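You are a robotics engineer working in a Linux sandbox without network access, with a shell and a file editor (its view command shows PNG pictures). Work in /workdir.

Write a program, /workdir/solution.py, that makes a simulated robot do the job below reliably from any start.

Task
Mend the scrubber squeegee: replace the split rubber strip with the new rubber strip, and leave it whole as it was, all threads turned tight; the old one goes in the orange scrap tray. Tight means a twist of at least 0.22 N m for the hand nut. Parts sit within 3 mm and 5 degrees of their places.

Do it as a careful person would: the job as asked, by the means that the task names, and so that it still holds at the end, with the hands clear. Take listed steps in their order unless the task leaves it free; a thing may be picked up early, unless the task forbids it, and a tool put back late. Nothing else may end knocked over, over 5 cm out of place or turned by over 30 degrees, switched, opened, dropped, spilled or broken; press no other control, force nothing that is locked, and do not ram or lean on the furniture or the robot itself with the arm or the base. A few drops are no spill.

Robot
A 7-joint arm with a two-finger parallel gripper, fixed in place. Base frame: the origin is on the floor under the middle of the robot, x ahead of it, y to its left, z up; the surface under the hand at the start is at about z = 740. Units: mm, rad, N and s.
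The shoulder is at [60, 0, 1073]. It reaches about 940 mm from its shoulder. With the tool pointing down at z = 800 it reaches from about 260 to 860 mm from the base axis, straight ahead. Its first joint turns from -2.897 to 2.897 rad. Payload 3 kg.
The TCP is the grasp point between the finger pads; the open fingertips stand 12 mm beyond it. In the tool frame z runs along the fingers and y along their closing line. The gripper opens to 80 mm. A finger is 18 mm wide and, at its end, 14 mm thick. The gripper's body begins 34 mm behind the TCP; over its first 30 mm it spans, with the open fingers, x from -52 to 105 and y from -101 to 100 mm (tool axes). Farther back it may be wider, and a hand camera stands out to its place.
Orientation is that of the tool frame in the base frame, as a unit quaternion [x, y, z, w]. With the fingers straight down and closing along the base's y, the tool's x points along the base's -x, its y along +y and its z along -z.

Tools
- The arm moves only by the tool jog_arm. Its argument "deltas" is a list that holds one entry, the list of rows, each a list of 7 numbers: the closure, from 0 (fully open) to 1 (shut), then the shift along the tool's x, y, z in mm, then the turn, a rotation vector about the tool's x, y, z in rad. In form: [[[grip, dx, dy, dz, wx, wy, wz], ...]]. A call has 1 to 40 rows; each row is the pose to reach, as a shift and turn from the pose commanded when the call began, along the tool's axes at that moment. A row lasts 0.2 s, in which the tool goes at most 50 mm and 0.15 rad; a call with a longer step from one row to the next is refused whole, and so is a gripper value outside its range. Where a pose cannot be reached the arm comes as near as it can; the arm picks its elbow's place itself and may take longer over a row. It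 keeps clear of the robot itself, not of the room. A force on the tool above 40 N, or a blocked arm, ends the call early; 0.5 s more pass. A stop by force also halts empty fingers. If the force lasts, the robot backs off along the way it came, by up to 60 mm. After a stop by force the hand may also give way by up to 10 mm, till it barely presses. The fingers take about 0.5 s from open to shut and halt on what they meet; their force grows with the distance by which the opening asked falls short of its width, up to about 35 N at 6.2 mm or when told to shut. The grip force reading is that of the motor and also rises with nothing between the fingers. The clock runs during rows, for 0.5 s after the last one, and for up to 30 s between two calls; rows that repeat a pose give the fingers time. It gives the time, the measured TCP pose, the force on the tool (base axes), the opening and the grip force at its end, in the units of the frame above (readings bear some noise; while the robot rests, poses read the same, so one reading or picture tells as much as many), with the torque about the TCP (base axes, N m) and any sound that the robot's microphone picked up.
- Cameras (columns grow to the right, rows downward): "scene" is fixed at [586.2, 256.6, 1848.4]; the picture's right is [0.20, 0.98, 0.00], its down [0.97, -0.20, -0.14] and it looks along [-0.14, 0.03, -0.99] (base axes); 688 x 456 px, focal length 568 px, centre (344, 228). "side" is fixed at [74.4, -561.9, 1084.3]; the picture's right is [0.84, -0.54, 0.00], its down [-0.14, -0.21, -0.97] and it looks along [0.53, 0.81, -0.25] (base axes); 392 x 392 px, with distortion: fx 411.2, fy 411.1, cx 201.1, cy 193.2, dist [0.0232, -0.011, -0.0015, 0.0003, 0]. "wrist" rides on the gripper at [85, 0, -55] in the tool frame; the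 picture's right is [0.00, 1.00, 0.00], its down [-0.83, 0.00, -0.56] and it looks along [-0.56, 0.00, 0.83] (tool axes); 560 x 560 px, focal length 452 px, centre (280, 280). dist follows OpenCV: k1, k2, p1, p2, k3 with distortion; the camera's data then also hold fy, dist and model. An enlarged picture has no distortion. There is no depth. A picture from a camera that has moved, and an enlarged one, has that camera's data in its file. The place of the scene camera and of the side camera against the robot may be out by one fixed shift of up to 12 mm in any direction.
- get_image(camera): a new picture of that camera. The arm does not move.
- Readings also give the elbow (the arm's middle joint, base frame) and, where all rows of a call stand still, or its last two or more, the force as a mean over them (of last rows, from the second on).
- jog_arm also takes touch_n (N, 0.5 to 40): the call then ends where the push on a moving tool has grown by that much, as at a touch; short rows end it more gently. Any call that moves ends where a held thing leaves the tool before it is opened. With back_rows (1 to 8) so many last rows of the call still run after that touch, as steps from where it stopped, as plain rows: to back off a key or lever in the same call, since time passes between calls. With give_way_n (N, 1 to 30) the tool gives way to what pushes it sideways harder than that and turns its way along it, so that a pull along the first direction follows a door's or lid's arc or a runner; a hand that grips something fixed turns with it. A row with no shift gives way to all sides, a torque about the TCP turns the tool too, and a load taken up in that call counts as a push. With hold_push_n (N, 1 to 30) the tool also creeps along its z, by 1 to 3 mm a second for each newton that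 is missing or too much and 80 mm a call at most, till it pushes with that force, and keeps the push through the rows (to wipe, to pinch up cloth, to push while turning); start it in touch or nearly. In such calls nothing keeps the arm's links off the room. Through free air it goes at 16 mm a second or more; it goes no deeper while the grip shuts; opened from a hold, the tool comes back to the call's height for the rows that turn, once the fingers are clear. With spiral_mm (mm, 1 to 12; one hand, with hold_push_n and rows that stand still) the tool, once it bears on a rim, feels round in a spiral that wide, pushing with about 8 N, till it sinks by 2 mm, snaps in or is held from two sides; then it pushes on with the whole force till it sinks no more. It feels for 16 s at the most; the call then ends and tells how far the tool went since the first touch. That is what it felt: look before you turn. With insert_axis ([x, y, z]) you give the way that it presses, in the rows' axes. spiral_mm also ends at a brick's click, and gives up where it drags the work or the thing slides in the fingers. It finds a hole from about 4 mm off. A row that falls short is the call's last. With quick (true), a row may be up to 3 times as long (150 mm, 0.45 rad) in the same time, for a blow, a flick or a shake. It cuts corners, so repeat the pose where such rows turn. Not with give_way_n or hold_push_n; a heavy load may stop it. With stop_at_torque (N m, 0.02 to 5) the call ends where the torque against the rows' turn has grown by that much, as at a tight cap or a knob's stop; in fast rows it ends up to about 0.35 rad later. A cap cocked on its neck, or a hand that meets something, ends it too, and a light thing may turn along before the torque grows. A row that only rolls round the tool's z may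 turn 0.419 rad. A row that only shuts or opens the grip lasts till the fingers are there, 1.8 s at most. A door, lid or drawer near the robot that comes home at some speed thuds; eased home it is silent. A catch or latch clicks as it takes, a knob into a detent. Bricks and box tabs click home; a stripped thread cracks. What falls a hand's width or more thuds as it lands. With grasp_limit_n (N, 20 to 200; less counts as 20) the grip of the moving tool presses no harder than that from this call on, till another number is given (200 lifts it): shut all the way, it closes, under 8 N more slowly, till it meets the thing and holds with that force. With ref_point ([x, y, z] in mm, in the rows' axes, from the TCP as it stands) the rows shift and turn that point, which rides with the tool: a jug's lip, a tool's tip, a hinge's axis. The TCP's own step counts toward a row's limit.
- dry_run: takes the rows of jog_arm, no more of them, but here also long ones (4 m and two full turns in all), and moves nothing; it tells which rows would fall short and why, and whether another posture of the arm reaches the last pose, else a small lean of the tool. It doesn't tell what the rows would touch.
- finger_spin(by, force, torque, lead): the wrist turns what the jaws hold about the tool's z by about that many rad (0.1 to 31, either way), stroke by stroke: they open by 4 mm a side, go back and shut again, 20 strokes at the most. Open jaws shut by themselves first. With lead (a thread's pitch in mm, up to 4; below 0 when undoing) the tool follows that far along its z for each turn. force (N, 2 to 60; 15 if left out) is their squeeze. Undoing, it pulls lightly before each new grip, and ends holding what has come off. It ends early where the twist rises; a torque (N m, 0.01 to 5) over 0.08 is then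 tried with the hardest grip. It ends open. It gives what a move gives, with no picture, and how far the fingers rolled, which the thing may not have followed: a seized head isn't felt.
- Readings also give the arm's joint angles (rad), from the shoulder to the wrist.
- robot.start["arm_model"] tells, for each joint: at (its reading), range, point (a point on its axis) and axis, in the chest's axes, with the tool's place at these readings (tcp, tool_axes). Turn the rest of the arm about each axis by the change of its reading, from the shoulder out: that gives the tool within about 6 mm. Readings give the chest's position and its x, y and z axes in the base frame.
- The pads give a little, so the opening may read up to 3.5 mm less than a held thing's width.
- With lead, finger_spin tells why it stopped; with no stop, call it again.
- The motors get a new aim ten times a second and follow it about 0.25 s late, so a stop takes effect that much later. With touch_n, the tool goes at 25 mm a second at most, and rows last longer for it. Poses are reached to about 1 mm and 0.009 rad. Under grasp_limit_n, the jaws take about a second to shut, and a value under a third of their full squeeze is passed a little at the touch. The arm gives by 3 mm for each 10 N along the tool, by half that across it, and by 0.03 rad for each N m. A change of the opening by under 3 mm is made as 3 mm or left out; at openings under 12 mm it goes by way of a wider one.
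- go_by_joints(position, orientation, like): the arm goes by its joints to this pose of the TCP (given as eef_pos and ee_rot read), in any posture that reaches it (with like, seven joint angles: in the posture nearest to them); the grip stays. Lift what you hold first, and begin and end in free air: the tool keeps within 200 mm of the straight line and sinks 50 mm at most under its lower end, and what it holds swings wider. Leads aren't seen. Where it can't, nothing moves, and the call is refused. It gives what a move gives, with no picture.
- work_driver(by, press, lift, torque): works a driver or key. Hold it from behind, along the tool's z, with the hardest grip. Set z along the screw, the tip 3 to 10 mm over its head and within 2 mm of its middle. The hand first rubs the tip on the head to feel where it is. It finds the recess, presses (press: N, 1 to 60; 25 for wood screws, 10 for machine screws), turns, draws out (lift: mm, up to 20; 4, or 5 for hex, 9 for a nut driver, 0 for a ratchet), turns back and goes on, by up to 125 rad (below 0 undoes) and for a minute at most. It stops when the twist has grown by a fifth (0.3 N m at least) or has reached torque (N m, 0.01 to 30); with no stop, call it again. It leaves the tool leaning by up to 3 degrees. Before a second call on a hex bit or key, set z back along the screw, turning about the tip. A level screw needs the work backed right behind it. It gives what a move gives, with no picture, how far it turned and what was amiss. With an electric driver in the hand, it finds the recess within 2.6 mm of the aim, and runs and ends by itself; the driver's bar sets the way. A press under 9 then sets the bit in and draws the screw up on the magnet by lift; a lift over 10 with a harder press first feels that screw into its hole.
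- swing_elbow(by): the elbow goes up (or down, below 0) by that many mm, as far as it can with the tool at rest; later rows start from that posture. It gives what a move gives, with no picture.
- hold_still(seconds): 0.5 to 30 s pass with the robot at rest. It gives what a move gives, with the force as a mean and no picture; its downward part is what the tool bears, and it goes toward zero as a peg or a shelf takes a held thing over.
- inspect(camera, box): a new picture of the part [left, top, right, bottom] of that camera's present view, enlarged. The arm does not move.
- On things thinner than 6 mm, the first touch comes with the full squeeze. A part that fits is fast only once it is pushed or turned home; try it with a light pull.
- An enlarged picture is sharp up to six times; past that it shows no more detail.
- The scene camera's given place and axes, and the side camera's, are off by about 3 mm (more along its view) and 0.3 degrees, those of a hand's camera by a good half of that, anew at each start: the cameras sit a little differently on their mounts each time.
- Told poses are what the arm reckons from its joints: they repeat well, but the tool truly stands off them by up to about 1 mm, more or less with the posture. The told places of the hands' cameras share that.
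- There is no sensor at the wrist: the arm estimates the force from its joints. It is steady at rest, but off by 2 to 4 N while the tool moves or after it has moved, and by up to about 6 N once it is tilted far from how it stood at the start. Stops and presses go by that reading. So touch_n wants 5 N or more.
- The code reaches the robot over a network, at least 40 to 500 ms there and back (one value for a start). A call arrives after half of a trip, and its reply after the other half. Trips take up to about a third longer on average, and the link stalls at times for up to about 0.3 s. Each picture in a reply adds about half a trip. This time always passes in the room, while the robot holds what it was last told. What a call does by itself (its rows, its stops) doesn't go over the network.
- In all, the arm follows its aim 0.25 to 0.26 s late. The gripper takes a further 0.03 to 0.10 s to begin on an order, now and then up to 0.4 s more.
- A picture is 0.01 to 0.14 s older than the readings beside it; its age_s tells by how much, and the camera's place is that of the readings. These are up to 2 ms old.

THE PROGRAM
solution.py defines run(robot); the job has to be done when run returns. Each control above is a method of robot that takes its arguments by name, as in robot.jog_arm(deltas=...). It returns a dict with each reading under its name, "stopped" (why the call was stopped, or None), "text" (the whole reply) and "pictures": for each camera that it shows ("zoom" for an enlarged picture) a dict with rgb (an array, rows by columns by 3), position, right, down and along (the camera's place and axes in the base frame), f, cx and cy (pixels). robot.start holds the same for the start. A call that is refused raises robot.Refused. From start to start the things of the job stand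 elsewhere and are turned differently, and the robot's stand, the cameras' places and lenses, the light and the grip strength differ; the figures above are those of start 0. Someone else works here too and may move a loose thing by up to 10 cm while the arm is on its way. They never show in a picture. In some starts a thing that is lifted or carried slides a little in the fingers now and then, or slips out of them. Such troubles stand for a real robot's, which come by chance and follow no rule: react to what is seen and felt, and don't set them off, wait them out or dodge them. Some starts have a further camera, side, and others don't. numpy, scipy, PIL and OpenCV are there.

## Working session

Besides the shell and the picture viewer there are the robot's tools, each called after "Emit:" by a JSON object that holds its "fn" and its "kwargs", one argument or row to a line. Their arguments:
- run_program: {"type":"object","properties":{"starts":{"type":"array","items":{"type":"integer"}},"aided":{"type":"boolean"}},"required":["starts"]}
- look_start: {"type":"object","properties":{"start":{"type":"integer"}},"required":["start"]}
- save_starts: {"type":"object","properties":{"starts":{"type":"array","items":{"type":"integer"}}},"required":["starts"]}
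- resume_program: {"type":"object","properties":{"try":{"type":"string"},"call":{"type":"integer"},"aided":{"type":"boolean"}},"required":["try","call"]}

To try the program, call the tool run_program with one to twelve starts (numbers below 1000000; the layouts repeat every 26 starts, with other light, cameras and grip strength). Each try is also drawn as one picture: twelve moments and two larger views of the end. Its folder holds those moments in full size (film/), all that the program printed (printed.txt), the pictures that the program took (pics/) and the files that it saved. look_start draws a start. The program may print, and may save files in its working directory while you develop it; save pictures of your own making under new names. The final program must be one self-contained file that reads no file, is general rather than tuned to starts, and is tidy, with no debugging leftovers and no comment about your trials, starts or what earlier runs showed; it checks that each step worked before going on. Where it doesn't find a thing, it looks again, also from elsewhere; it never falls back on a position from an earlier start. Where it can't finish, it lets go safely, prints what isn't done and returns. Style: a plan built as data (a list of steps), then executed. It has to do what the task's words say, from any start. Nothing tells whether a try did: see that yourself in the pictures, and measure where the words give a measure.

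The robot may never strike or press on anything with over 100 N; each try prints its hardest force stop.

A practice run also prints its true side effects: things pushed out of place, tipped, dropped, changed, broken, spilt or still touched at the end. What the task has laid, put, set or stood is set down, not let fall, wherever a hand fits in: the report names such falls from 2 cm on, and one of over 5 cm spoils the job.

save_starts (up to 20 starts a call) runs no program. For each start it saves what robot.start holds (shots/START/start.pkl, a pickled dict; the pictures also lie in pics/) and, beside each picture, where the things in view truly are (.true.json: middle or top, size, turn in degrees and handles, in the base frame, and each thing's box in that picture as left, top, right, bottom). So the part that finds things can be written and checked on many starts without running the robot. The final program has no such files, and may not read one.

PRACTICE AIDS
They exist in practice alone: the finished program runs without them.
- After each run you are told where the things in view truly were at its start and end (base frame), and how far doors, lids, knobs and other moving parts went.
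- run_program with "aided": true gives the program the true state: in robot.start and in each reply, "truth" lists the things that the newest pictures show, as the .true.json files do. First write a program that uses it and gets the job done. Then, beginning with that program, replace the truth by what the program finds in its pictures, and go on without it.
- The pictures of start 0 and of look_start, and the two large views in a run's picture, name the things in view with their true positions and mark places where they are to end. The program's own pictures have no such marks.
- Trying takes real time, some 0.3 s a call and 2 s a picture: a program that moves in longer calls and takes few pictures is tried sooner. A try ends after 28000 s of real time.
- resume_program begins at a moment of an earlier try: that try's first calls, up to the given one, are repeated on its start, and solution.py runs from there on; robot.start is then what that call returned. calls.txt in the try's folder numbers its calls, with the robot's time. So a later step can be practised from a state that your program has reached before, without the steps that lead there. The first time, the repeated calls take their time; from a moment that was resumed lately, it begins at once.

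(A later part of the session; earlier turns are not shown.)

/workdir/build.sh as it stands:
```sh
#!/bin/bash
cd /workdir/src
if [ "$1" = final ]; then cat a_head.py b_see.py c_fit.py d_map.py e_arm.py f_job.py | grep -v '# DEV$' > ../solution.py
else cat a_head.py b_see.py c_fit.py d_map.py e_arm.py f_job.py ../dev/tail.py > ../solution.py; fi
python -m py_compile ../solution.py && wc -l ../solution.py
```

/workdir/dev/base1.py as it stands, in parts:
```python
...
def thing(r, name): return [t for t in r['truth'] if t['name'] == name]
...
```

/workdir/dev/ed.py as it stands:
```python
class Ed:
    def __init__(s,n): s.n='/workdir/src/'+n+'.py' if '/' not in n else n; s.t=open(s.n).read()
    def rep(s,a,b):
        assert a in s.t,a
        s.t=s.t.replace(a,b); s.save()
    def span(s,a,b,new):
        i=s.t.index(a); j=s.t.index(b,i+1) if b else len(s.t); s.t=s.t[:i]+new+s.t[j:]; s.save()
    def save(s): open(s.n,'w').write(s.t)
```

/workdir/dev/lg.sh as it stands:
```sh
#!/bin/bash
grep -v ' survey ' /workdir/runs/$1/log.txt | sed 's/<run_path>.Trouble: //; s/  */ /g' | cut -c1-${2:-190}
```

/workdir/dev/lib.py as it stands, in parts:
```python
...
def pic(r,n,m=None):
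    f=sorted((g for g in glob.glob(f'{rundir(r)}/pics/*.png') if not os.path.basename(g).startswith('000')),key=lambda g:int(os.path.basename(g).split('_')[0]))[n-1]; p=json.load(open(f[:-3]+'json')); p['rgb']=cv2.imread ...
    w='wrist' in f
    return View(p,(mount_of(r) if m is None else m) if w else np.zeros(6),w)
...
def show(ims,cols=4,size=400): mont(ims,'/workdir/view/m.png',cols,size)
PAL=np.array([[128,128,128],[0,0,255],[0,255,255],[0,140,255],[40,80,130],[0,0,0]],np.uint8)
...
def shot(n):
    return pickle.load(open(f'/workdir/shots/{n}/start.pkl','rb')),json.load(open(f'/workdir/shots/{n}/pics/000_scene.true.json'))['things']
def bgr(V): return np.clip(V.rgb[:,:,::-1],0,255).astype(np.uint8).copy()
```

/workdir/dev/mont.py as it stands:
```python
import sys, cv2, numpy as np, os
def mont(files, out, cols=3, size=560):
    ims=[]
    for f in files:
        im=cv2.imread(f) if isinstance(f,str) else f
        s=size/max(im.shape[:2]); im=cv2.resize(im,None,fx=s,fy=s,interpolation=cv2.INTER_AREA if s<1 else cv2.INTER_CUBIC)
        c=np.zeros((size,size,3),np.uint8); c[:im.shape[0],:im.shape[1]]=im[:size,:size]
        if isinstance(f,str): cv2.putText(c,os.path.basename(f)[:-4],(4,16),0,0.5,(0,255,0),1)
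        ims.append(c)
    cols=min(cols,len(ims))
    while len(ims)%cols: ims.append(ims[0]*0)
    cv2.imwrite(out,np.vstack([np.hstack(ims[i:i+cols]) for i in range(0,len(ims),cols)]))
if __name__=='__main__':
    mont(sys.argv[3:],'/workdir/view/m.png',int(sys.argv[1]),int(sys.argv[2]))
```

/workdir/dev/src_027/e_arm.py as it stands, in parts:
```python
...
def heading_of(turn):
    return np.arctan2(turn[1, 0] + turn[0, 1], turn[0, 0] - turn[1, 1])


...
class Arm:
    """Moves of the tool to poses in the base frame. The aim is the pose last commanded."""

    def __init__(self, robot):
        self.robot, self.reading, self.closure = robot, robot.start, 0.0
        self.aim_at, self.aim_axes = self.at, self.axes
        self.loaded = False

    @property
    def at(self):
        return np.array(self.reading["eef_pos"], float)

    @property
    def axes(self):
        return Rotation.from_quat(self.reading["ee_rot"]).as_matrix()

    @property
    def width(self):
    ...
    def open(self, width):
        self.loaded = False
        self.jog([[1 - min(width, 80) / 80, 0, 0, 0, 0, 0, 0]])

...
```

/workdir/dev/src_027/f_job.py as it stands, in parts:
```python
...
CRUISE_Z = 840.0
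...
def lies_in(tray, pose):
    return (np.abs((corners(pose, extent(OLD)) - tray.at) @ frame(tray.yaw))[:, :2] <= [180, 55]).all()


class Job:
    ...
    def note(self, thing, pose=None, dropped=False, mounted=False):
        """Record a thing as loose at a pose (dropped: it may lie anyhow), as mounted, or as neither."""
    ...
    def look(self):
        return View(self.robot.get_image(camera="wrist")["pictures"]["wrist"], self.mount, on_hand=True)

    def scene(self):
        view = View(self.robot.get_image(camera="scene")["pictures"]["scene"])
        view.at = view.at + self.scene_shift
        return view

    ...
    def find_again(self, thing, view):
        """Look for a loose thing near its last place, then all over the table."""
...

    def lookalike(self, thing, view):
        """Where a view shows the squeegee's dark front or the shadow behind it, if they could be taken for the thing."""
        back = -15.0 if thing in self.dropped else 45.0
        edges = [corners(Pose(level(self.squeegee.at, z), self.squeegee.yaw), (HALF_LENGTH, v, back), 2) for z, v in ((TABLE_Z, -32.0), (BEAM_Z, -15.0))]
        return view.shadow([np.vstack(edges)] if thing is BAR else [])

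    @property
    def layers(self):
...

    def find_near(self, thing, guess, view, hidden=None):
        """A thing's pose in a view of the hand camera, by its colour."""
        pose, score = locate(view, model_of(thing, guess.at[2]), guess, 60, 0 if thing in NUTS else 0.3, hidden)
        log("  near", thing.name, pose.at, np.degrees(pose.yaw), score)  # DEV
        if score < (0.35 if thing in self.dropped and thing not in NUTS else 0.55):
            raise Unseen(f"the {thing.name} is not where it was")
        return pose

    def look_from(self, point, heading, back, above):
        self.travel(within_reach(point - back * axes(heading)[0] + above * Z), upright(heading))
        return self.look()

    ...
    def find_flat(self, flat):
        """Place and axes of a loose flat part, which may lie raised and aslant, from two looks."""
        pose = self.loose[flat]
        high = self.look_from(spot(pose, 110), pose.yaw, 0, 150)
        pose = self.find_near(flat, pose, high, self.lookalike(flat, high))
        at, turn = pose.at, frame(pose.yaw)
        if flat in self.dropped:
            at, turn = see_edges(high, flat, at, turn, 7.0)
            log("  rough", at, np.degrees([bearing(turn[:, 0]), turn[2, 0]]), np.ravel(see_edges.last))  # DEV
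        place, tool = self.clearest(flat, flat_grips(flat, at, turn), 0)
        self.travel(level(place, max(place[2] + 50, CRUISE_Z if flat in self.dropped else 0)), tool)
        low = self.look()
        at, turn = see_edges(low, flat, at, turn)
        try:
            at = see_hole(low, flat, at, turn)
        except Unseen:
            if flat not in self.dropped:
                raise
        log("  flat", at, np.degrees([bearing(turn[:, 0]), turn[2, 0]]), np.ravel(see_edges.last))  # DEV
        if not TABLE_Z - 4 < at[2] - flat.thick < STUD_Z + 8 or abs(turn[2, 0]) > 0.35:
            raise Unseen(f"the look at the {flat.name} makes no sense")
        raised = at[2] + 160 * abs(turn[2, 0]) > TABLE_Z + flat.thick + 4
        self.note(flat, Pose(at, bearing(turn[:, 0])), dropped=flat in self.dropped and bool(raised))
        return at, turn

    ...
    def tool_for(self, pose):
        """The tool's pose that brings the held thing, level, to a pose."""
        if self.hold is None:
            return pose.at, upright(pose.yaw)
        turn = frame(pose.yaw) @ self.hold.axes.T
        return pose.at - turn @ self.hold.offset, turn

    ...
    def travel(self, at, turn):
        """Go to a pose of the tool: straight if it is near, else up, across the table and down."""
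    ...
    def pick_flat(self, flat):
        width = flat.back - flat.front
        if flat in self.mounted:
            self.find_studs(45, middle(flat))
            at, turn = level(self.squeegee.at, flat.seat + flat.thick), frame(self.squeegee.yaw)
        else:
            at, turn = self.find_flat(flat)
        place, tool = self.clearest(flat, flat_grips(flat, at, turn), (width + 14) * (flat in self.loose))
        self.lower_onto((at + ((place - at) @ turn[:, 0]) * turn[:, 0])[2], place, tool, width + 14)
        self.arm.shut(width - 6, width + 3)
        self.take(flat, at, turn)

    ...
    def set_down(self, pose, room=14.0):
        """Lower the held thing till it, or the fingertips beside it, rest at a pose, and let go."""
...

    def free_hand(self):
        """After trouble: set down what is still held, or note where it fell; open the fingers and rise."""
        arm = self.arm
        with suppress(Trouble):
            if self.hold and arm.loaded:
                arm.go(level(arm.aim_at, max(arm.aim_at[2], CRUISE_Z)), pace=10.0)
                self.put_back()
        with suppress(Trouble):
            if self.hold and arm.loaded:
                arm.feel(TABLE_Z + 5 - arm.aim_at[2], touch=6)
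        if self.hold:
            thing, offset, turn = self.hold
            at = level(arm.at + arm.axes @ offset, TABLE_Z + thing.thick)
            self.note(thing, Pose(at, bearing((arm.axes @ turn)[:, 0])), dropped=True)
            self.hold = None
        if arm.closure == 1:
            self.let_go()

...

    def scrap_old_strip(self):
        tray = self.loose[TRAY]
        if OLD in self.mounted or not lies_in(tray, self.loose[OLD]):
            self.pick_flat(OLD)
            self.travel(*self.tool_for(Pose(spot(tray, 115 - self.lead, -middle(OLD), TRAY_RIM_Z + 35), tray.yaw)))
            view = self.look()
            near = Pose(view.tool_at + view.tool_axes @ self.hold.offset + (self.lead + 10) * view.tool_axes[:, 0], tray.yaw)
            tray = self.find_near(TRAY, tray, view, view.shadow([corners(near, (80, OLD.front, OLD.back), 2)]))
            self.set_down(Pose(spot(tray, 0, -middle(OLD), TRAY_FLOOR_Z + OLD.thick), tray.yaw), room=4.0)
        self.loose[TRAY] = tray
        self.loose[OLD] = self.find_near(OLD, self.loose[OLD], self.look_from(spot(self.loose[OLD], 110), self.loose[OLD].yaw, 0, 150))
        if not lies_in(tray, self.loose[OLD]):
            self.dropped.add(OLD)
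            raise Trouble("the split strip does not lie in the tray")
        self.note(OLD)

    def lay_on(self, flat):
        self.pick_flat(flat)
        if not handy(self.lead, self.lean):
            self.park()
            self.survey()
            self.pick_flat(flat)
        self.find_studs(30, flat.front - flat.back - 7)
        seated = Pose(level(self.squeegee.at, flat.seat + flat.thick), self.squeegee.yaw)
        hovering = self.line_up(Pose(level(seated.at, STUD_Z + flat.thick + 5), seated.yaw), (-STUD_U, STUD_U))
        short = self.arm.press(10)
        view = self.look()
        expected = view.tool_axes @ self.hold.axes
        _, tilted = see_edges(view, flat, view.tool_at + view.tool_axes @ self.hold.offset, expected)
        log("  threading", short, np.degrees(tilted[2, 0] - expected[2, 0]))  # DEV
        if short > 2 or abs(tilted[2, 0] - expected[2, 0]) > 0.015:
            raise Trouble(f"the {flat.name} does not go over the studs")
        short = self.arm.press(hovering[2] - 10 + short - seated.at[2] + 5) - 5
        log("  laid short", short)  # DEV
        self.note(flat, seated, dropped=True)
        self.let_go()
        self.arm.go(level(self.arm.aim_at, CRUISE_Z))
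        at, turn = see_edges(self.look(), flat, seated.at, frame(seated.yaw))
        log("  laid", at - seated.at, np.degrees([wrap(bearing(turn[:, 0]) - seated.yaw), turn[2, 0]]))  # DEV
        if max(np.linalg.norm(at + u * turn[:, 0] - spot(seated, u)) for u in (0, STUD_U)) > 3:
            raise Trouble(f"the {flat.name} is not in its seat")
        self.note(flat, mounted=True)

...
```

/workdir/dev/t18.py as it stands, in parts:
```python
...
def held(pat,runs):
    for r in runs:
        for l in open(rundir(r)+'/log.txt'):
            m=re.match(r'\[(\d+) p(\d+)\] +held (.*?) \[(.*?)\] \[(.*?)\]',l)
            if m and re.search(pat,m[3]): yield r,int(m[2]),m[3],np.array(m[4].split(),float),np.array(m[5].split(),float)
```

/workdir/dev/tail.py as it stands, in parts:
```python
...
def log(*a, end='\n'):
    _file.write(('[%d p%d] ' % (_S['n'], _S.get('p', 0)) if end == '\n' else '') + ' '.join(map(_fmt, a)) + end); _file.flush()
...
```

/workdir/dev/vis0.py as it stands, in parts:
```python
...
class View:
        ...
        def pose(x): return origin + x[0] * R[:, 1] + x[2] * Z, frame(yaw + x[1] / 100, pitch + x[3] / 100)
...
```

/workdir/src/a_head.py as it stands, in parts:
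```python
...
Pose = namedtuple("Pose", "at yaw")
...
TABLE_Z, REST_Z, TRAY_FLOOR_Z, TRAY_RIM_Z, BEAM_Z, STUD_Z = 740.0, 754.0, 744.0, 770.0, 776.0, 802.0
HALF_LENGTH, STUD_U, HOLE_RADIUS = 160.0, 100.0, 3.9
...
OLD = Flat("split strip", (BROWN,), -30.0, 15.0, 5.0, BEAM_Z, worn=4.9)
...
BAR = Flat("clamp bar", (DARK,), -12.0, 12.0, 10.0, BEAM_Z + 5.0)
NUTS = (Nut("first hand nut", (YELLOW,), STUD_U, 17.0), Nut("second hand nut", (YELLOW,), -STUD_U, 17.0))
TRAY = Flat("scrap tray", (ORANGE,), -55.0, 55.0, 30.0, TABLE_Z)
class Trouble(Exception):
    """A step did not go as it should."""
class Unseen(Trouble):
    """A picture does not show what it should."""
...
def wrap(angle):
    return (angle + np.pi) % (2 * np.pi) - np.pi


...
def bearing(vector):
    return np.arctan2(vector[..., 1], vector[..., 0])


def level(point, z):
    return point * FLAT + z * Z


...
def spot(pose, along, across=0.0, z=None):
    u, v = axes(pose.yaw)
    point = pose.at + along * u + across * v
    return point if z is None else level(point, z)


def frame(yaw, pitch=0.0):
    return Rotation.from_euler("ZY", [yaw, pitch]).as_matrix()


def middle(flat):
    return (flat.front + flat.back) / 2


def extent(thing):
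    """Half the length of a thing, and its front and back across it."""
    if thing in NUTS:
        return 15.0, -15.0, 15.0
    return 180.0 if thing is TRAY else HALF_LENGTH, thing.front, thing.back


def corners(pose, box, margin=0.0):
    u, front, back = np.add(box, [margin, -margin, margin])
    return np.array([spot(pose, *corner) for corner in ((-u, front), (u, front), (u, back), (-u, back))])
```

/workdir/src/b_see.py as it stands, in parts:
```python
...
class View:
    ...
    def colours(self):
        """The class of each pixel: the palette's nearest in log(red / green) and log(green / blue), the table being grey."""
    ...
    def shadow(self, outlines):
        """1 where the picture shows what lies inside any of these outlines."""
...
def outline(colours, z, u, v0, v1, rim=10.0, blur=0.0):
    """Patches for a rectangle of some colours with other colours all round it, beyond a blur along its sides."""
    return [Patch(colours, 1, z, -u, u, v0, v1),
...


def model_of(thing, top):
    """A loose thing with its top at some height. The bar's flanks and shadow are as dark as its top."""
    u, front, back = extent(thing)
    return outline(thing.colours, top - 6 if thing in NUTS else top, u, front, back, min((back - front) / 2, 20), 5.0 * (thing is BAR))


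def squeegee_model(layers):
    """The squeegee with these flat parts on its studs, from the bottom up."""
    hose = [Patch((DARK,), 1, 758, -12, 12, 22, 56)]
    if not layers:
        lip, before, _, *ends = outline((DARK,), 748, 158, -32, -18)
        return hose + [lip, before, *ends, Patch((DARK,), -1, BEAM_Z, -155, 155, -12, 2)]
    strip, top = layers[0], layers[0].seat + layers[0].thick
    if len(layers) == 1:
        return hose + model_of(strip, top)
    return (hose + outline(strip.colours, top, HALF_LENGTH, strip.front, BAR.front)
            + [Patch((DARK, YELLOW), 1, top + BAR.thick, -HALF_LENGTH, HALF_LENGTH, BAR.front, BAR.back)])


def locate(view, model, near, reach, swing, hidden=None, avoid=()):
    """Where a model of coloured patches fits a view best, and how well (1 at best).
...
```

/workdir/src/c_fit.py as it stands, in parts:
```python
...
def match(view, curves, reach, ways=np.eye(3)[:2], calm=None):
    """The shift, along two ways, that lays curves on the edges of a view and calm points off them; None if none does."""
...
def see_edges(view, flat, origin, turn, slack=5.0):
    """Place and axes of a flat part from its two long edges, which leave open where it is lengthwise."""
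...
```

```bash
cd /workdir; dev/lg.sh 027_start34 230 | grep -v unseen | sed -n '40,135p'; dev/lg.sh 027_start28 200 | sed -n '1,22p'; sed -n '55,72p' runs/027_start28/calls.txt | tr '\n' ';'
```

```text
[201 p42] flat [680.91 64.95 759.76] [135.8 -0.07] [47 47 47 47]
[201 p42] grip cost 0.00
[207 p43] held new strip [-40. -7.86 -0.94] [ 0.36 -0.28 0.41]
[213 p45] studs [[ 434.29 -88.39 802. ] [ 287.32 -223.78 802. ]] 199.83
[215 p46] held new strip [-39.95 -8.06 -1.24] [ 0.22 -0.44 0.47]
[215 p46] miss 1.02 [[ 0.7 -0.12 21.15] [ 0.95 -0.38 20.61]] 0.10
[217 p47] held new strip [-39.91 -7.98 -1.04] [ 0.25 -0.3 0.41]
[217 p47] miss 1.41 [[0.97 0.56 0.04] [1.4 0.09 0.06]] 0.18
[219 p48] held new strip [-39.91 -7.98 -1.04] [ 0.24 -0.3 0.41]
[219 p48] miss 0.89 [[-0.61 0.65 -0.01] [-0.18 0.19 -0.03]] 0.18
[221 p49] held new strip [-39.91 -7.98 -1.04] [ 0.27 -0.3 0.41]
[221 p49] miss 1.21 [[ 0.06 -0.66 -0.34] [ 0.48 -1.11 -0.25]] 0.18
[223 p50] held new strip [-39.91 -7.98 -1.04] [ 0.24 -0.3 0.41]
[223 p50] miss 0.94 [[-0.74 0.58 0.77] [-0.29 0.09 0.77]] 0.19
[225 p51] threading 0.00 -0.00
[227 p51] laid short 9.24
[228 p51] STOP stopped in row 1: the force on the tool passed its limit at 40 N (the readings are from after the stop); the commanded pose is now the measured one [ 323.6 -176.5 788.8] [ 2.1 -1.1 -0.2]
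[228 p51] TROUBLE stopped in row 1: the force on the tool passed its limit at 40 N (the readings are from after the stop); the commanded pose is now the measured one < carry_out lay_on let_go open jog match [ 0.73 10.3 ]
[229 p51] elbow [-29.67 170.3 277. ] [-1.53 -0.61 1.17 2.91 0.9 0.73 -1.95]
[235 p53] near new strip [ 360.8 -156.06 781. ] -137.35 0.97
[235 p53] rough [ 360.7 -155.95 781.7 ] [-137.21 -0.1 ] [86 86 85 86]
[235 p53] grip cost 0.00
[237 p54] flat [ 360.54 -156.28 781.64] [-137.21 -0.2 ] [52 52 52 52]
[237 p54] grip cost 150.00
[243 p55] held new strip [-89.84 -7.93 -1.22] [-0.11 0.06 0.01]
[243 p55] TROUBLE there is no free spot on the table < carry_out lay_on park free_spot match [0.7 6.88]
[245 p55] elbow [-42.7 214.52 243. ] [-1.34 -0.73 1.45 3.03 1.33 0.75 -0.42]
[248 p56] held new strip [-90.96 -7.59 -0.64] [ 0.14 0.31 -0.11]
[250 p56] set down short 0.08
[259 p58] near new strip [681.62 65.67 759.76] 135.46 0.98
[259 p58] grip cost 0.00
[262 p59] flat [680.76 65.4 759.52] [135.5 0.02] [48 48 47 47]
[262 p59] grip cost 0.00
[268 p60] held new strip [-40.56 -7.83 -0.51] [0.25 0.11 0.36]
[274 p62] studs [[ 434.45 -88.6 802. ] [ 287.91 -224.76 802. ]] 200.04
[276 p63] held new strip [-40.48 -7.9 -0.68] [0.2 0.08 0.37]
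[276 p63] miss 1.76 [[ 0.89 0.37 20.88] [ 1.69 -0.49 20.67]] 0.34
[278 p64] held new strip [-40.44 -7.9 -0.69] [0.2 0.09 0.37]
[278 p64] miss 1.81 [[ 0.94 0.4 0.52] [ 1.75 -0.46 0.47]] 0.34
[280 p65] held new strip [-40.4 -7.9 -0.69] [0.2 0.09 0.37]
[280 p65] miss 0.82 [[ 0.5 -0.65 0.44] [ 0.09 -0.22 0.55]] -0.17
[282 p66] held new strip [-40.36 -7.89 -0.66] [0.22 0.11 0.36]
[282 p66] miss 1.15 [[-0.56 0.25 0.09] [-0.94 0.66 0.26]] -0.16
[284 p67] held new strip [-40.4 -7.9 -0.69] [0.21 0.1 0.37]
[284 p67] miss 0.85 [[ 0.5 -0.69 0.05] [ 0.08 -0.24 0.25]] -0.18
[286 p68] threading 0.00 0.01
[288 p68] laid short 8.35
[292 p69] laid [ 0.01 -0.01 0.79] [-0.33 -0.09]
[292 p69] STEP lay the clamp bar on the studs
[299 p71] near clamp bar [ 576.78 -111.2 750. ] -107.55 1.00
[299 p71] grip cost 0.00
[302 p72] flat [ 576.31 -110.03 749.54] [-107.43 0.39] [50 50 48 49]
[302 p72] grip cost 0.00
[308 p73] held clamp bar [-39.18 0.06 2.99] [ 0.17 0.23 -0.24]
[313 p75] studs [[ 434.3 -88.39 802. ] [ 287.41 -224.74 802. ]] 200.43
[315 p76] held clamp bar [-39.18 0.08 3.1 ] [ 0.21 0.29 -0.26]
[315 p76] miss 0.60 [[ 0.58 0.13 20.14] [ 0.56 0.16 20.12]] -0.01
[317 p77] held clamp bar [-39.22 0.07 3.04] [ 0.2 0.27 -0.25]
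[317 p77] miss 0.68 [[ 0.52 0.42 0.43] [ 0.4 0.54 -0.09]] -0.05
[319 p78] held clamp bar [-39.22 0.09 3.12] [ 0.22 0.31 -0.26]
[319 p78] miss 0.92 [[ 0.7 -0.6 0.32] [ 0.62 -0.51 -0.18]] -0.04
[321 p79] held clamp bar [-39.22 0.09 3.12] [ 0.22 0.32 -0.26]
[321 p79] miss 0.92 [[-0.7 0.41 0.24] [-0.78 0.49 -0.26]] -0.03
[323 p80] held clamp bar [-39.23 0.07 2.95] [ 0.22 0.22 -0.25]
[323 p80] miss 0.57 [[ 0.4 -0.41 1.23] [ 0.31 -0.31 0.42]] -0.04
[325 p81] threading 0.00 -0.00
[327 p81] laid short 0.88
[331 p82] laid [ 0.14 -0.15 0.48] [-0.22 0.04]
[331 p82] STEP screw the first hand nut on tight
[338 p84] near first hand nut [ 377.65 -320.15 757. ] 0.00 0.88
[340 p85] nut [ 376.49 -318.77 757. ] [ 376.29 -318.69 757.87]
[340 p85] grip cost 7.47
[347 p87] held first hand nut [-0.58 -0.01 -3.1 ] [ 0.28 0.17 -0. ]
[352 p89] held first hand nut [-0.58 -0.05 -3.14] [ 0.28 0.17 -0. ]
[352 p89] miss 1.47 [[ 1.45 0.22 20.86]] 0.06
[354 p90] held first hand nut [-0.58 -0.05 -3.1 ] [ 0.28 0.17 -0. ]
[354 p90] miss 1.20 [[1.18 0.22 0.11]] 0.06
[356 p91] held first hand nut [-0.58 -0.05 -3.1 ] [ 0.28 0.17 -0. ]
[356 p91] miss 0.04 [[0.04 0. 0.29]] 0.04
[359 p92] held first hand nut [-0.58 -0.05 -3.1 ] [ 0.28 0.17 -0. ]
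[359 p92] nut short [-0.41 0.99 -0.34]
[383 p94] nut top [ 288.02 -224.46 809.41] [ 287.1 -224.7 807.3]
[388 p96] nut top [ 288.91 -224.42 808.82] [ 288. -224. 806.7]
0.11/0.0 0.10/0.0 0.07/0.0 0.03/0.0 -0.06/0.0 0.10/0.0 0.12/0.0 -0.04/0.0 0.00/0.0 0.11/0.0 -0.06/0.0 -0.03/0.0 -0.09/0.0 -0.05/0.0 0.00/0.0 -0.05/0.0 -0.08/0.0 -0.02/0.0 -0.04/0.0 0.07/0.0 -0.01/0.0 -0.07/0.0 0.03/0.0 -0.12/0.0 0
[424 p96] TROUBLE stopped in row 1: the force on the tool passed its limit at 40 N (the readings are from after the stop); the commanded pose is now the measured one < carry_out screw_on_nut tighten shut jog match [1.21 7.87]
[433 p98] near first hand nut [ 288.76 -222.56 808. ] 0.00 0.87
[435 p99] nut [ 289.36 -223.28 808. ] [ 289.23 -223.27 807.95]
-0.09/0.0 [442 p99] STOP stopped in row 2: the force on the tool passed its limit at 40 N (the readings are from after the stop); the commanded pose is now the measured one [ 288.5 -222.7 807.1] [ 1.3 -0.5 -0.9]
[442 p99] TROUBLE stopped in row 2: the force on the tool passed its limit at 40 N (the readings are from after the stop); the commanded pose is now the measured one < carry_out screw_on_nut tighten screw jog match [1.12 8.01]
[451 p101] near first hand nut [ 288.68 -220.38 808. ] 0.00 0.88
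[453 p102] nut [ 288.9 -222.48 808. ] [ 288.86 -222.51 808.14]
0.27/0.0 0.38/0.0 0.41/0.0 [463 p102] 
 tight 0.00 0.35
[467 p103] near first hand nut [ 289.68 -220.38 808. ] 0.00 0.88
[469 p104] nut [ 288.56 -221.5 808. ] [ 288.54 -221.6 808.36]
[469 p104] STEP screw the second hand nut on tight
[0 p0] STEP gauge the cameras
[5 p2] near first hand nut [524.94 189.21 808. ] 0.00 0.87
[15 p7] near second hand nut [582.04 383.83 808. ] 0.00 0.82
[23 p11] mount [-1.44 -0.57 -2.61 -0.19 -1.97 0.86] [[529.32 189.03 808. ] [579.4 382.53 807.56]] 199.88 [[ 0.38 6.82 -0. ] [ 0.36 6.69 -0.44]]
[23 p11] STEP take off the first hand nut
[30 p13] near first hand nut [530.72 187.24 808. ] 0.00 0.87
[32 p14] nut [529.4 188.62 808. ] [529.54 188.84 807.84]
[62 p16] nut top [528.89 189.72 813.24] [529.7 188.5 813.1]
[68 p16] STOP stopped in row 1: the force on the tool passed its limit at 40 N (the readings are from after the stop); the commanded pose is now the measured one [528.2 188.7 808.1] [0.6 1.3 0.3]
[68 p16] TROUBLE stopped in row 1: the force on the tool passed its limit at 40 N (the readings are from after the stop); the commanded pose is now the measured one < carry_out take_off_nut undo spin 
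[77 p18] near first hand nut [532.17 186.65 808. ] 0.00 0.84
[79 p19] nut [530.29 188.29 808. ] [528.91 189.03 813.57]
[97 p21] held first hand nut [-0.79 0.09 -3.7 ] [ 0.21 -0.09 0. ]
[97 p21] park [374.63 172.43 755. ] -194.85 157.02
[100 p22] held first hand nut [-0.79 0.09 -3.66] [ 0.21 -0.09 0. ]
[102 p22] STOP stopped in row 11: the held thing left the tool; the commanded pose is now the measured one [374.7 172.1 769.3] [1.1 0.7 1.1]
[102 p22] TROUBLE the part slipped out of the fingers < carry_out take_off_nut park set_down feel go jog match [1.08 8.36]
[113 p25] dropped nut [376.39 175.19 748.85] [-1.06 0.07 8.17]
[115 p26] near first hand nut [377.39 174.19 755.85] 0.00 0.87
[117 p27] nut [375.81 175.17 755.85] [375.8 175.39 756.13]
[117 p27] STEP take off the second hand nut
[125 p29] near second hand nut [581.4 381.71 808. ] 0.00 0.85
55 98.0 s jog_arm;56 101.2 s jog_arm;57 104.0 s jog_arm;58 106.8 s jog_arm;59 109.5 s jog_arm;60 109.6 s get_image;61 112.9 s jog_arm;62 113.0 s get_image;63 113.9 s jog_arm;64 115.1 s jog_arm;65 115.9 s jog_arm;66 119.0 s jog_arm;67 122.3 s jog_arm;68 123.2 s jog_arm;69 124.2 s jog_arm;70 125.6 s jog_arm;71 126.5 s jog_arm;72 129.9 s go_by_joints;
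```

```bash
cd /workdir; cat > /tmp/a.py <<'EOF'
exec(open('/workdir/dev/lib.py').read())
ims=[bgr(pic((27,34),n)) for n in (50,51,52,68,69,96)]
show(ims,3,520)
EOF
python /tmp/a.py; ls runs/027_start34/film; sed -n '222,232p;284,292p' runs/027_start34/calls.txt | tr '\n' ';'
```

```text
00_0s.png
01_45s.png
02_85s.png
03_139s.png
04_227s.png
05_303s.png
06_441s.png
07_553s.png
08_641s.png
09_773s.png
10_886s.png
11_1022s.png
222 435.5 s jog_arm;223 435.7 s get_image;224 438.0 s jog_arm;225 438.2 s get_image;226 440.9 s jog_arm;227 442.4 s jog_arm;228 443.4 s jog_arm;229 445.1 s jog_arm;230 447.9 s go_by_joints;231 450.5 s go_by_joints;232 450.8 s get_image;284 538.3 s get_image;285 540.5 s jog_arm;286 540.8 s get_image;287 543.6 s jog_arm;288 545.0 s jog_arm;289 546.1 s jog_arm;290 547.7 s jog_arm;291 548.7 s jog_arm;292 549.0 s get_image;
```

View /workdir/view/m.png

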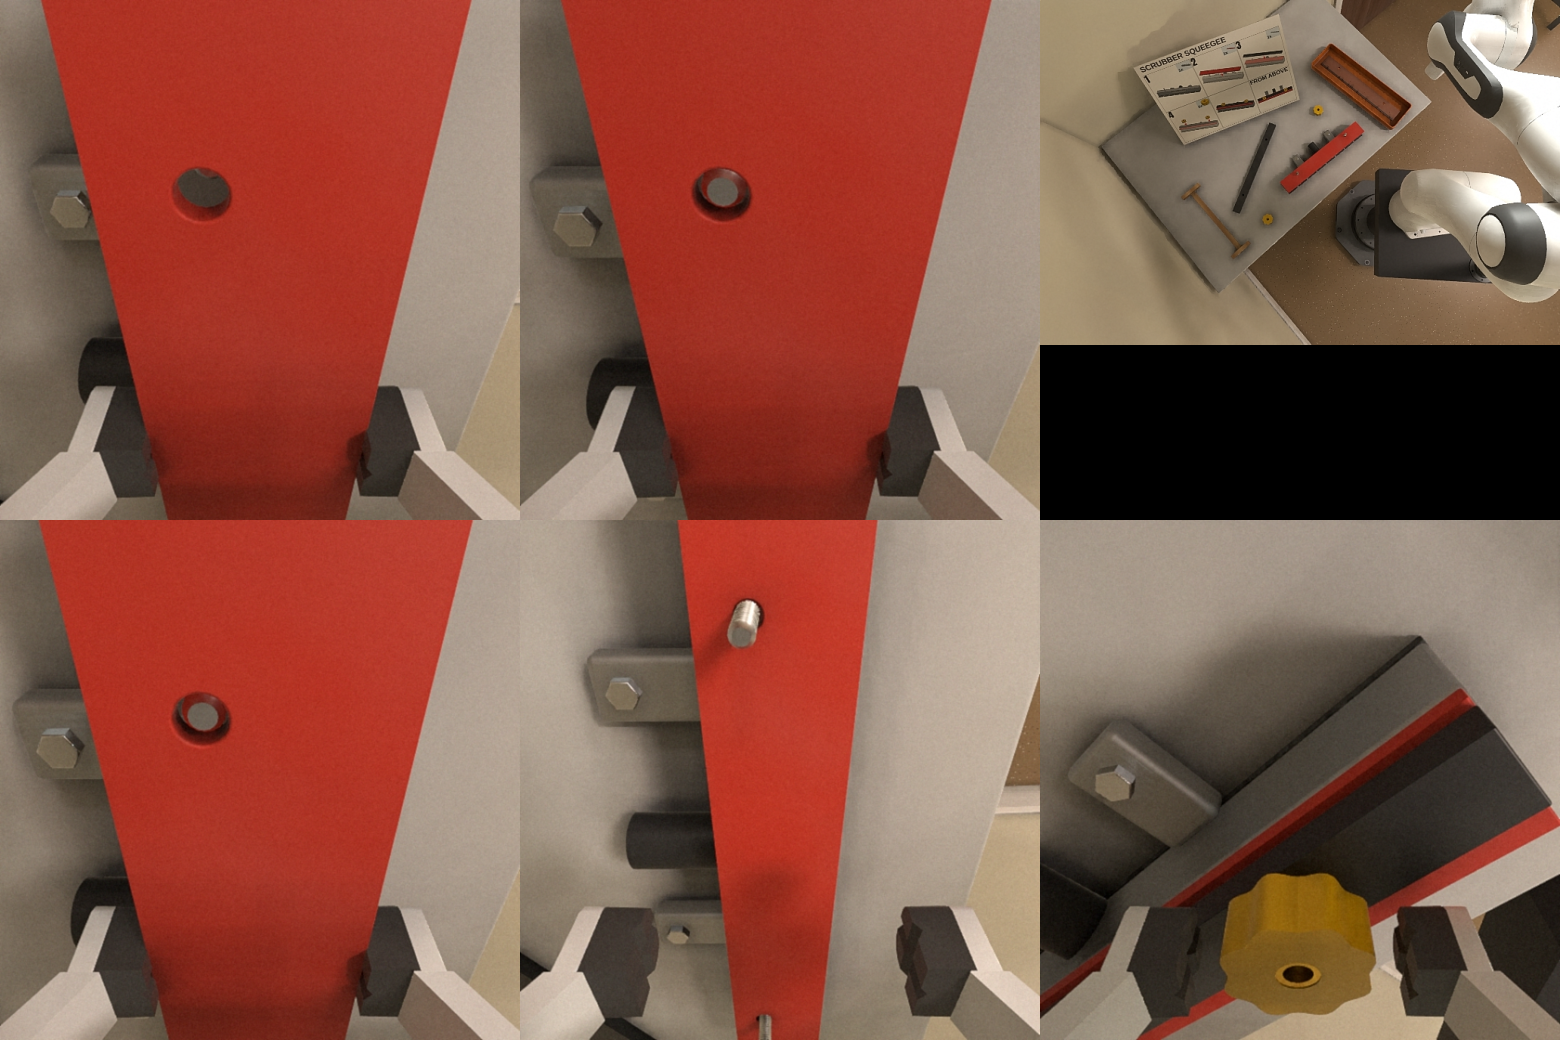

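```bash
cd /workdir; grep -h 'laid short' runs/02[67]*/log.txt | awk '{printf "%s ", $NF}'; echo; sed -n '/159 p30/,/187 p40/p' runs/027_start26/log.txt | cut -c1-150 | head -40; cat > /tmp/a.py <<'EOF'
exec(open('/workdir/dev/lib.py').read())
ims=[]
for n in (31,35,40):
    V=pic((27,26),n); ims+=[bgr(V),PAL[V.colours()]]
show(ims[::2]+ims[1::2],3,520)
EOF
python /tmp/a.py
```

```text
8.85 0.20 18.92 1.10 8.50 -0.90 0.84 0.49 9.39 0.06 8.94 -0.74 7.64 -0.43 -0.31 0.65 0.72 0.39 7.60 0.76 0.48 -0.04 8.52 0.81 9.47 0.27 9.24 8.35 0.88 0.56 0.84 10.36 -5.00 -0.41 -0.47 
[159 p30] STOP stopped in row 16: the held thing left the tool; the commanded pose is now the measured one [523. 192.8 823.7] [-0.7 -0.3 -1.5]
[159 p30] TROUBLE <run_path>.Trouble: the part slipped out of the fingers < carry_out take_off_bar pick_flat take feel go jog match [1.27 9.84]
[165 p31]   survey new strip [486.07 620.51 759. ] -176.29 0.93
[165 p31]   survey scrap tray [526.14 -58.2 770. ] -186.37 0.90
[165 p31]   unseen first hand nut [362.29 110.49 757. ] -175.60 0.72
[165 p31]   survey first hand nut [362.29 110.49 757. ] -175.60 0.72
[165 p31]   unseen second hand nut [421.42 418.44 757. ] -175.26 0.76
[165 p31]   survey second hand nut [421.42 418.44 757. ] -175.26 0.76
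[165 p31]   unseen clamp bar [528.76 221.38 750. ] -87.22 0.37
[165 p31]   unseen clamp bar [528.76 221.38 750. ] -87.22 0.37
[165 p31]   unseen clamp bar [533.72 2.99 750. ] -5.17 0.65
[167 p32]   unseen clamp bar [531.76 221.48 750. ] -88.59 0.37
[167 p32]   unseen clamp bar [531.76 221.48 750. ] -88.59 0.37
[167 p32]   unseen clamp bar [542.61 1.17 750. ] -5.51 0.64
[169 p33]   unseen clamp bar [526.41 245.65 750. ] -85.38 0.35
[169 p33]   unseen clamp bar [526.41 245.65 750. ] -85.38 0.35
[169 p33]   unseen clamp bar [536.71 2.72 750. ] -5.17 0.66
[171 p34]   unseen clamp bar [525.91 239.58 750. ] -85.04 0.36
[171 p34]   unseen clamp bar [525.91 239.58 750. ] -85.04 0.36
[171 p34]   unseen clamp bar [534.72 2.9 750. ] -5.17 0.64
[171 p34]   survey squeegee [520.36 236. 740. ] -85.04 0.66
[174 p35]   near clamp bar [558.86 230.39 750. ] -99.59 0.43
[174 p35] TROUBLE <run_path>.Unseen: the edges of the clamp bar are not where they should be < carry_out take_off_bar find_flat see_edges match [1.27 
[178 p36]   survey new strip [486.07 620.51 759. ] -176.29 0.92
[178 p36]   survey scrap tray [527.13 -58.31 770. ] -186.03 0.90
[178 p36]   unseen first hand nut [362.29 110.49 757. ] -175.60 0.72
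[178 p36]   survey first hand nut [362.29 110.49 757. ] -175.60 0.72
[178 p36]   unseen second hand nut [421.42 418.44 757. ] -175.26 0.76
[178 p36]   survey second hand nut [421.42 418.44 757. ] -175.26 0.76
[178 p36]   unseen clamp bar [525.98 238.59 750. ] -85.38 0.36
[178 p36]   unseen clamp bar [525.98 238.59 750. ] -85.38 0.36
[178 p36]   unseen clamp bar [533.72 2.99 750. ] -5.17 0.65
[180 p37]   unseen clamp bar [526.84 220.24 750. ] -85.84 0.37
[180 p37]   unseen clamp bar [526.84 220.24 750. ] -85.84 0.37
[180 p37]   unseen clamp bar [538.61 1.55 750. ] -5.17 0.64
[182 p38]   unseen clamp bar [525.9 239.59 750. ] -85.38 0.35
[182 p38]   unseen clamp bar [525.9 239.59 750. ] -85.38 0.35
[182 p38]   unseen clamp bar [537.7 2.63 750. ] -5.17 0.66
[184 p39]   unseen clamp bar [526. 238.58 750. ] -85.04 0.37
[184 p39]   unseen clamp bar [526. 238.58 750. ] -85.04 0.37
```

View /workdir/view/m.png

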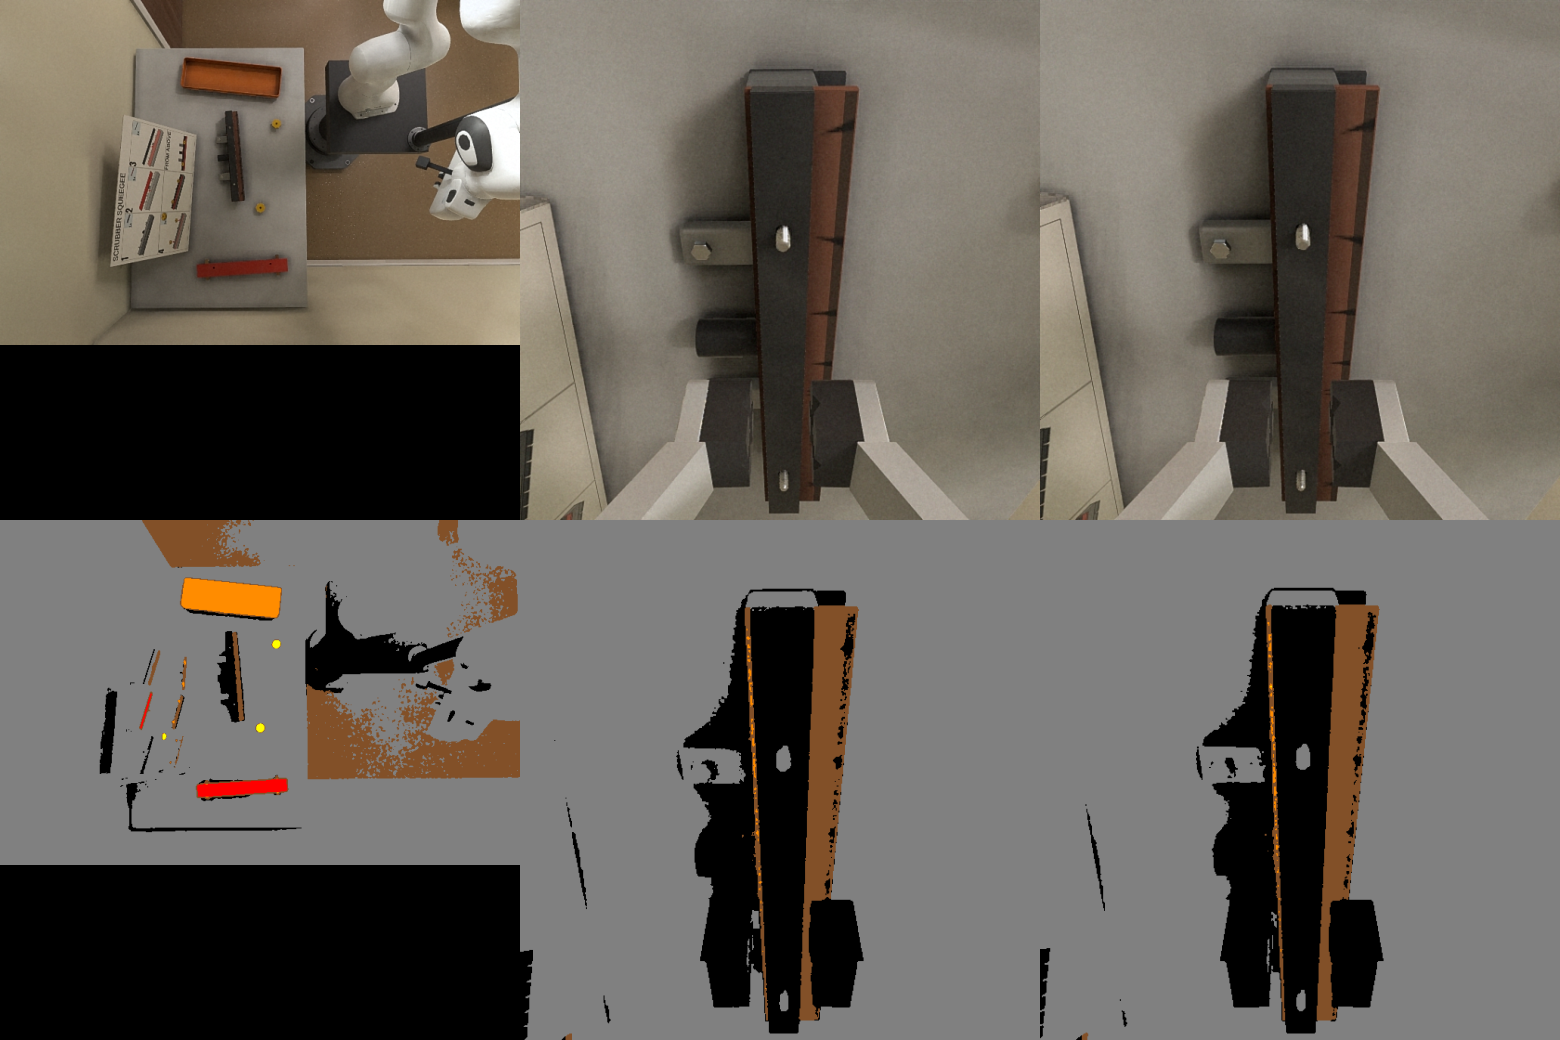

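```bash
cd /workdir/src; PYTHONPATH=../dev python - <<'EOF'
from ed import Ed
e=Ed('b_see')
e.span('def model_of(thing, top):','def squeegee_model','''def model_of(thing, top):
    """A loose thing with its top at some height. The bar's flanks and shadows round it are as dark as its top."""
    u, front, back = extent(thing)
    if thing is BAR:
        return outline(thing.colours, top, u, front, back, rim=6.0, blur=5.0)
    return outline(thing.colours, top - 6 if thing in NUTS else top, u, front, back, min((back - front) / 2, 20))


''')
e=Ed('f_job')
e.span('    def lookalike(self, thing, view):','    @property\n    def layers','''    def lookalike(self, thing, view):
        """Where a view shows the squeegee, which is as dark as the bar; a bar that fell may well lie on it."""
        outlines = [corners(Pose(level(self.squeegee.at, z), self.squeegee.yaw), (HALF_LENGTH, v, 45.0), 2)
                    for z, v in ((TABLE_Z, -32.0), (BEAM_Z, -15.0))]
        return view.shadow([np.vstack(outlines)] if thing is BAR and thing not in self.dropped else [])

''')
e.rep('''    def find_near(self, thing, guess, view, hidden=None):''','''    def seat(self, flat):
        return Pose(level(self.squeegee.at, flat.seat + flat.thick), self.squeegee.yaw)

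    def is_seated(self, flat, at, turn):
        """Whether a flat part lies in line with the studs and so low that they must go through its holes."""
        seat = self.seat(flat)
        return all((np.abs((at + u * turn[:, 0] - seat.at) @ frame(seat.yaw)) < [STUD_U + 30, 5, 3]).all() for u in (0, STUD_U))

    def find_near(self, thing, guess, view, hidden=None):''')
e.rep('''        self.note(flat, Pose(at, bearing(turn[:, 0])), dropped=flat in self.dropped and bool(raised))
''','''        if self.is_seated(flat, at, turn):
            self.note(flat, mounted=True)
        else:
            self.note(flat, Pose(at, bearing(turn[:, 0])), dropped=flat in self.dropped and bool(raised))
''')
e.rep('''            at, turn = level(self.squeegee.at, flat.seat + flat.thick), frame(self.squeegee.yaw)
''','''            at, turn = self.seat(flat).at, frame(self.squeegee.yaw)
''')
e.rep('''    def lay_on(self, flat):
        self.pick_flat(flat)
''','''    def lay_on(self, flat):
        if flat in self.dropped:
            self.find_flat(flat)
        if flat in self.mounted:
            return
        self.pick_flat(flat)
''')
e.rep('''        seated = Pose(level(self.squeegee.at, flat.seat + flat.thick), self.squeegee.yaw)
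''','''        seated = self.seat(flat)
''')
e.rep('''        if max(np.linalg.norm(at + u * turn[:, 0] - spot(seated, u)) for u in (0, STUD_U)) > 3:
''','''        if not self.is_seated(flat, at, turn):
''')
e.span('    def scrap_old_strip(self):','    def lay_on','''    def scrap_old_strip(self):
        if OLD in self.mounted or not lies_in(self.loose[TRAY], self.loose[OLD]):
            self.pick_flat(OLD)
            tray = self.carry_to_tray()
            self.set_down(Pose(spot(tray, 0, -middle(OLD), TRAY_FLOOR_Z + OLD.thick), tray.yaw), room=4.0)
        self.loose[OLD] = self.find_near(OLD, self.loose[OLD], self.look_from(spot(self.loose[OLD], 110), self.loose[OLD].yaw, 0, 150))
        if not lies_in(self.loose[TRAY], self.loose[OLD]):
            self.dropped.add(OLD)
            raise Trouble("the split strip does not lie in the tray")
        self.note(OLD)

''')
e.rep('''    def free_hand(self):''','''    def carry_to_tray(self):
        """Carry the held strip over the tray; where it has gone, look for it with the scene camera. Tell its pose."""
        for _ in range(3):
            tray = self.loose[TRAY]
            self.travel(*self.tool_for(Pose(spot(tray, 115 - self.lead, -middle(OLD), TRAY_RIM_Z + 35), tray.yaw)))
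            view = self.look()
            near = Pose(view.tool_at + view.tool_axes @ self.hold.offset + (self.lead + 10) * view.tool_axes[:, 0], tray.yaw)
            seen, score = locate(view, model_of(TRAY, TRAY_RIM_Z), tray, 8, 0.02, view.shadow([corners(near, (80, OLD.front, OLD.back), 2)]))
            log("  tray", seen.at - tray.at, np.degrees(seen.yaw - tray.yaw), score)  # DEV
            if score > 0.65:
                self.loose[TRAY] = seen
                return seen
            self.travel(*self.tool_for(Pose(level(self.squeegee.at, CRUISE_Z), self.squeegee.yaw)))
            self.find_again(TRAY, self.scene())
        raise Unseen("the scrap tray is not to be found")

    def free_hand(self):''')
EOF
cd ..; ./build.sh; cat > /tmp/a.py <<'EOF'
exec(open('/workdir/dev/lib.py').read())
import re
V=pic((27,26),35)
for z in (750,770,791):
    p,s=locate(V,model_of(BAR,z),Pose(np.array([523.,232,z]),np.radians(-85.4)),60,0.3); print(p.at,np.degrees(p.yaw),s)
    try: at,t=see_edges(V,BAR,p.at,frame(p.yaw),7.0); print(at,np.degrees([bearing(t[:,0]),t[2,0]]),see_edges.last)
    except Unseen as e: print(e)
for n in (31,32,33):
  V=pic((27,26),n)
  for reach,sw in ((12,.05),(130,.7),(450,np.pi/2)):
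    p,s=locate(V,model_of(BAR,750),Pose(np.array([523.,232,750]),np.radians(-85.4)),reach,sw); print(n,p.at,np.degrees(p.yaw),s)
# tray checks
for d in sorted(glob.glob('/workdir/runs/02[67]_start*')):
    r=tuple(int(x) for x in re.findall(r'(\d+)_start(\d+)',d)[0]); held=None
    for l in open(d+'/log.txt'):
        if 'held split' in l: held=np.array(l.split('[')[2].split(']')[0].split(),float)
        m=re.match(r'\[\d+ p(\d+)\]\s+near scrap tray',l)
        if m and held is not None:
            V=pic(r,int(m[1])); t=[t for t in shot(r[1])[1] if t['name']=='scrap tray']
            if not t: break
            t=t[0]; yaw=np.radians(t['yaw']+90); h=heading_of(V.tool_axes)
            if abs(wrap(yaw-h))>1.6: yaw+=np.pi
            tray=Pose(level(np.array(t['centre']),770),yaw)
            near = Pose(V.tool_at + V.tool_axes @ held + (-held[0] + 10) * V.tool_axes[:, 0], h); hid=V.shadow([corners(near, (80, OLD.front, OLD.back), 2)])
            out=[]
            for off in ((0,0),(25,0),(-25,0),(0,25),(0,-25),(60,0),(-60,0)):
                p,s=locate(V,model_of(TRAY,770),Pose(spot(tray,*off),yaw),8,0.02,hid); out.append(s)
                if off==(0,0): e=np.r_[((p.at-tray.at)@frame(yaw))[:2],np.degrees(p.yaw-yaw)]
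            print(r,e,np.array(out)); break
EOF
python /tmp/a.py
```

```text
1440 ../solution.py
[516.38 239.49 750.  ] -85.4 0.7905262290091827
[519.09 239.71 791.82] [-85.3   -0.09] [(np.int64(58), np.int64(60)), (np.int64(59), np.int64(59))]
[515.7  235.46 770.  ] -83.33735193752904 0.7082424359334082
[519.39 235.89 791.87] [-85.3   -0.05] [(np.int64(60), np.int64(61)), (np.int64(61), np.int64(61))]
[519.1  230.66 791.  ] -85.0562253229215 0.7115081950484324
[519.82 230.72 792.27] [-85.3   -0.26] [(np.int64(63), np.int64(64)), (np.int64(64), np.int64(64))]
31 [520.91 232.82 750.  ] -85.7437746770785 0.75634765625
31 [519.8 246.8 750. ] -85.7437746770785 0.7538686278005126
31 [519.8 246.8 750. ] -85.7437746770785 0.7538686278005126
32 [520.91 232.82 750.  ] -85.7437746770785 0.753081306578621
32 [519.8  246.79 750.  ] -85.4 0.7532175861338459
32 [519.8  246.79 750.  ] -85.4 0.7532175861338459
33 [520.91 232.82 750.  ] -85.7437746770785 0.7557986627810847
33 [520.91 232.82 750.  ] -85.7437746770785 0.7557986627810847
33 [520.91 232.82 750.  ] -85.7437746770785 0.7557986627810847
(26, 19) [ 0.    0.   -0.34] [ 0.91  0.86  0.86  0.17 -0.07  0.79  0.32]
(27, 28) [-0.99 -1.98  0.34] [ 0.94  0.88  0.91  0.05 -0.02  0.83  0.44]
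(27, 29) [-1.98 -2.99  0.34] [0.77 0.73 0.74 0.06 0.03 0.71 0.31]
(27, 31) [-2.    4.07  0.69] [0.51 0.5  0.51 0.51 0.32 0.48 0.27]
(27, 32) [ 1.02 -1.94  0.69] [ 0.81  0.77  0.76  0.12 -0.03  0.72  0.28]
(27, 33) [-1.98  1.04 -1.03] [0.81 0.76 0.76 0.19 0.67 0.7  0.29]
(27, 35) [-3. -2.  0.] [ 0.81  0.77  0.79  0.13 -0.06  0.75  0.35]
(27, 36) [-0.98  0.95 -1.03] [0.8  0.74 0.76 0.03 0.01 0.67 0.3 ]
(27, 37) [ 1.02  1.99 -0.69] [0.96 0.92 0.9  0.25 0.68 0.86 0.37]
```

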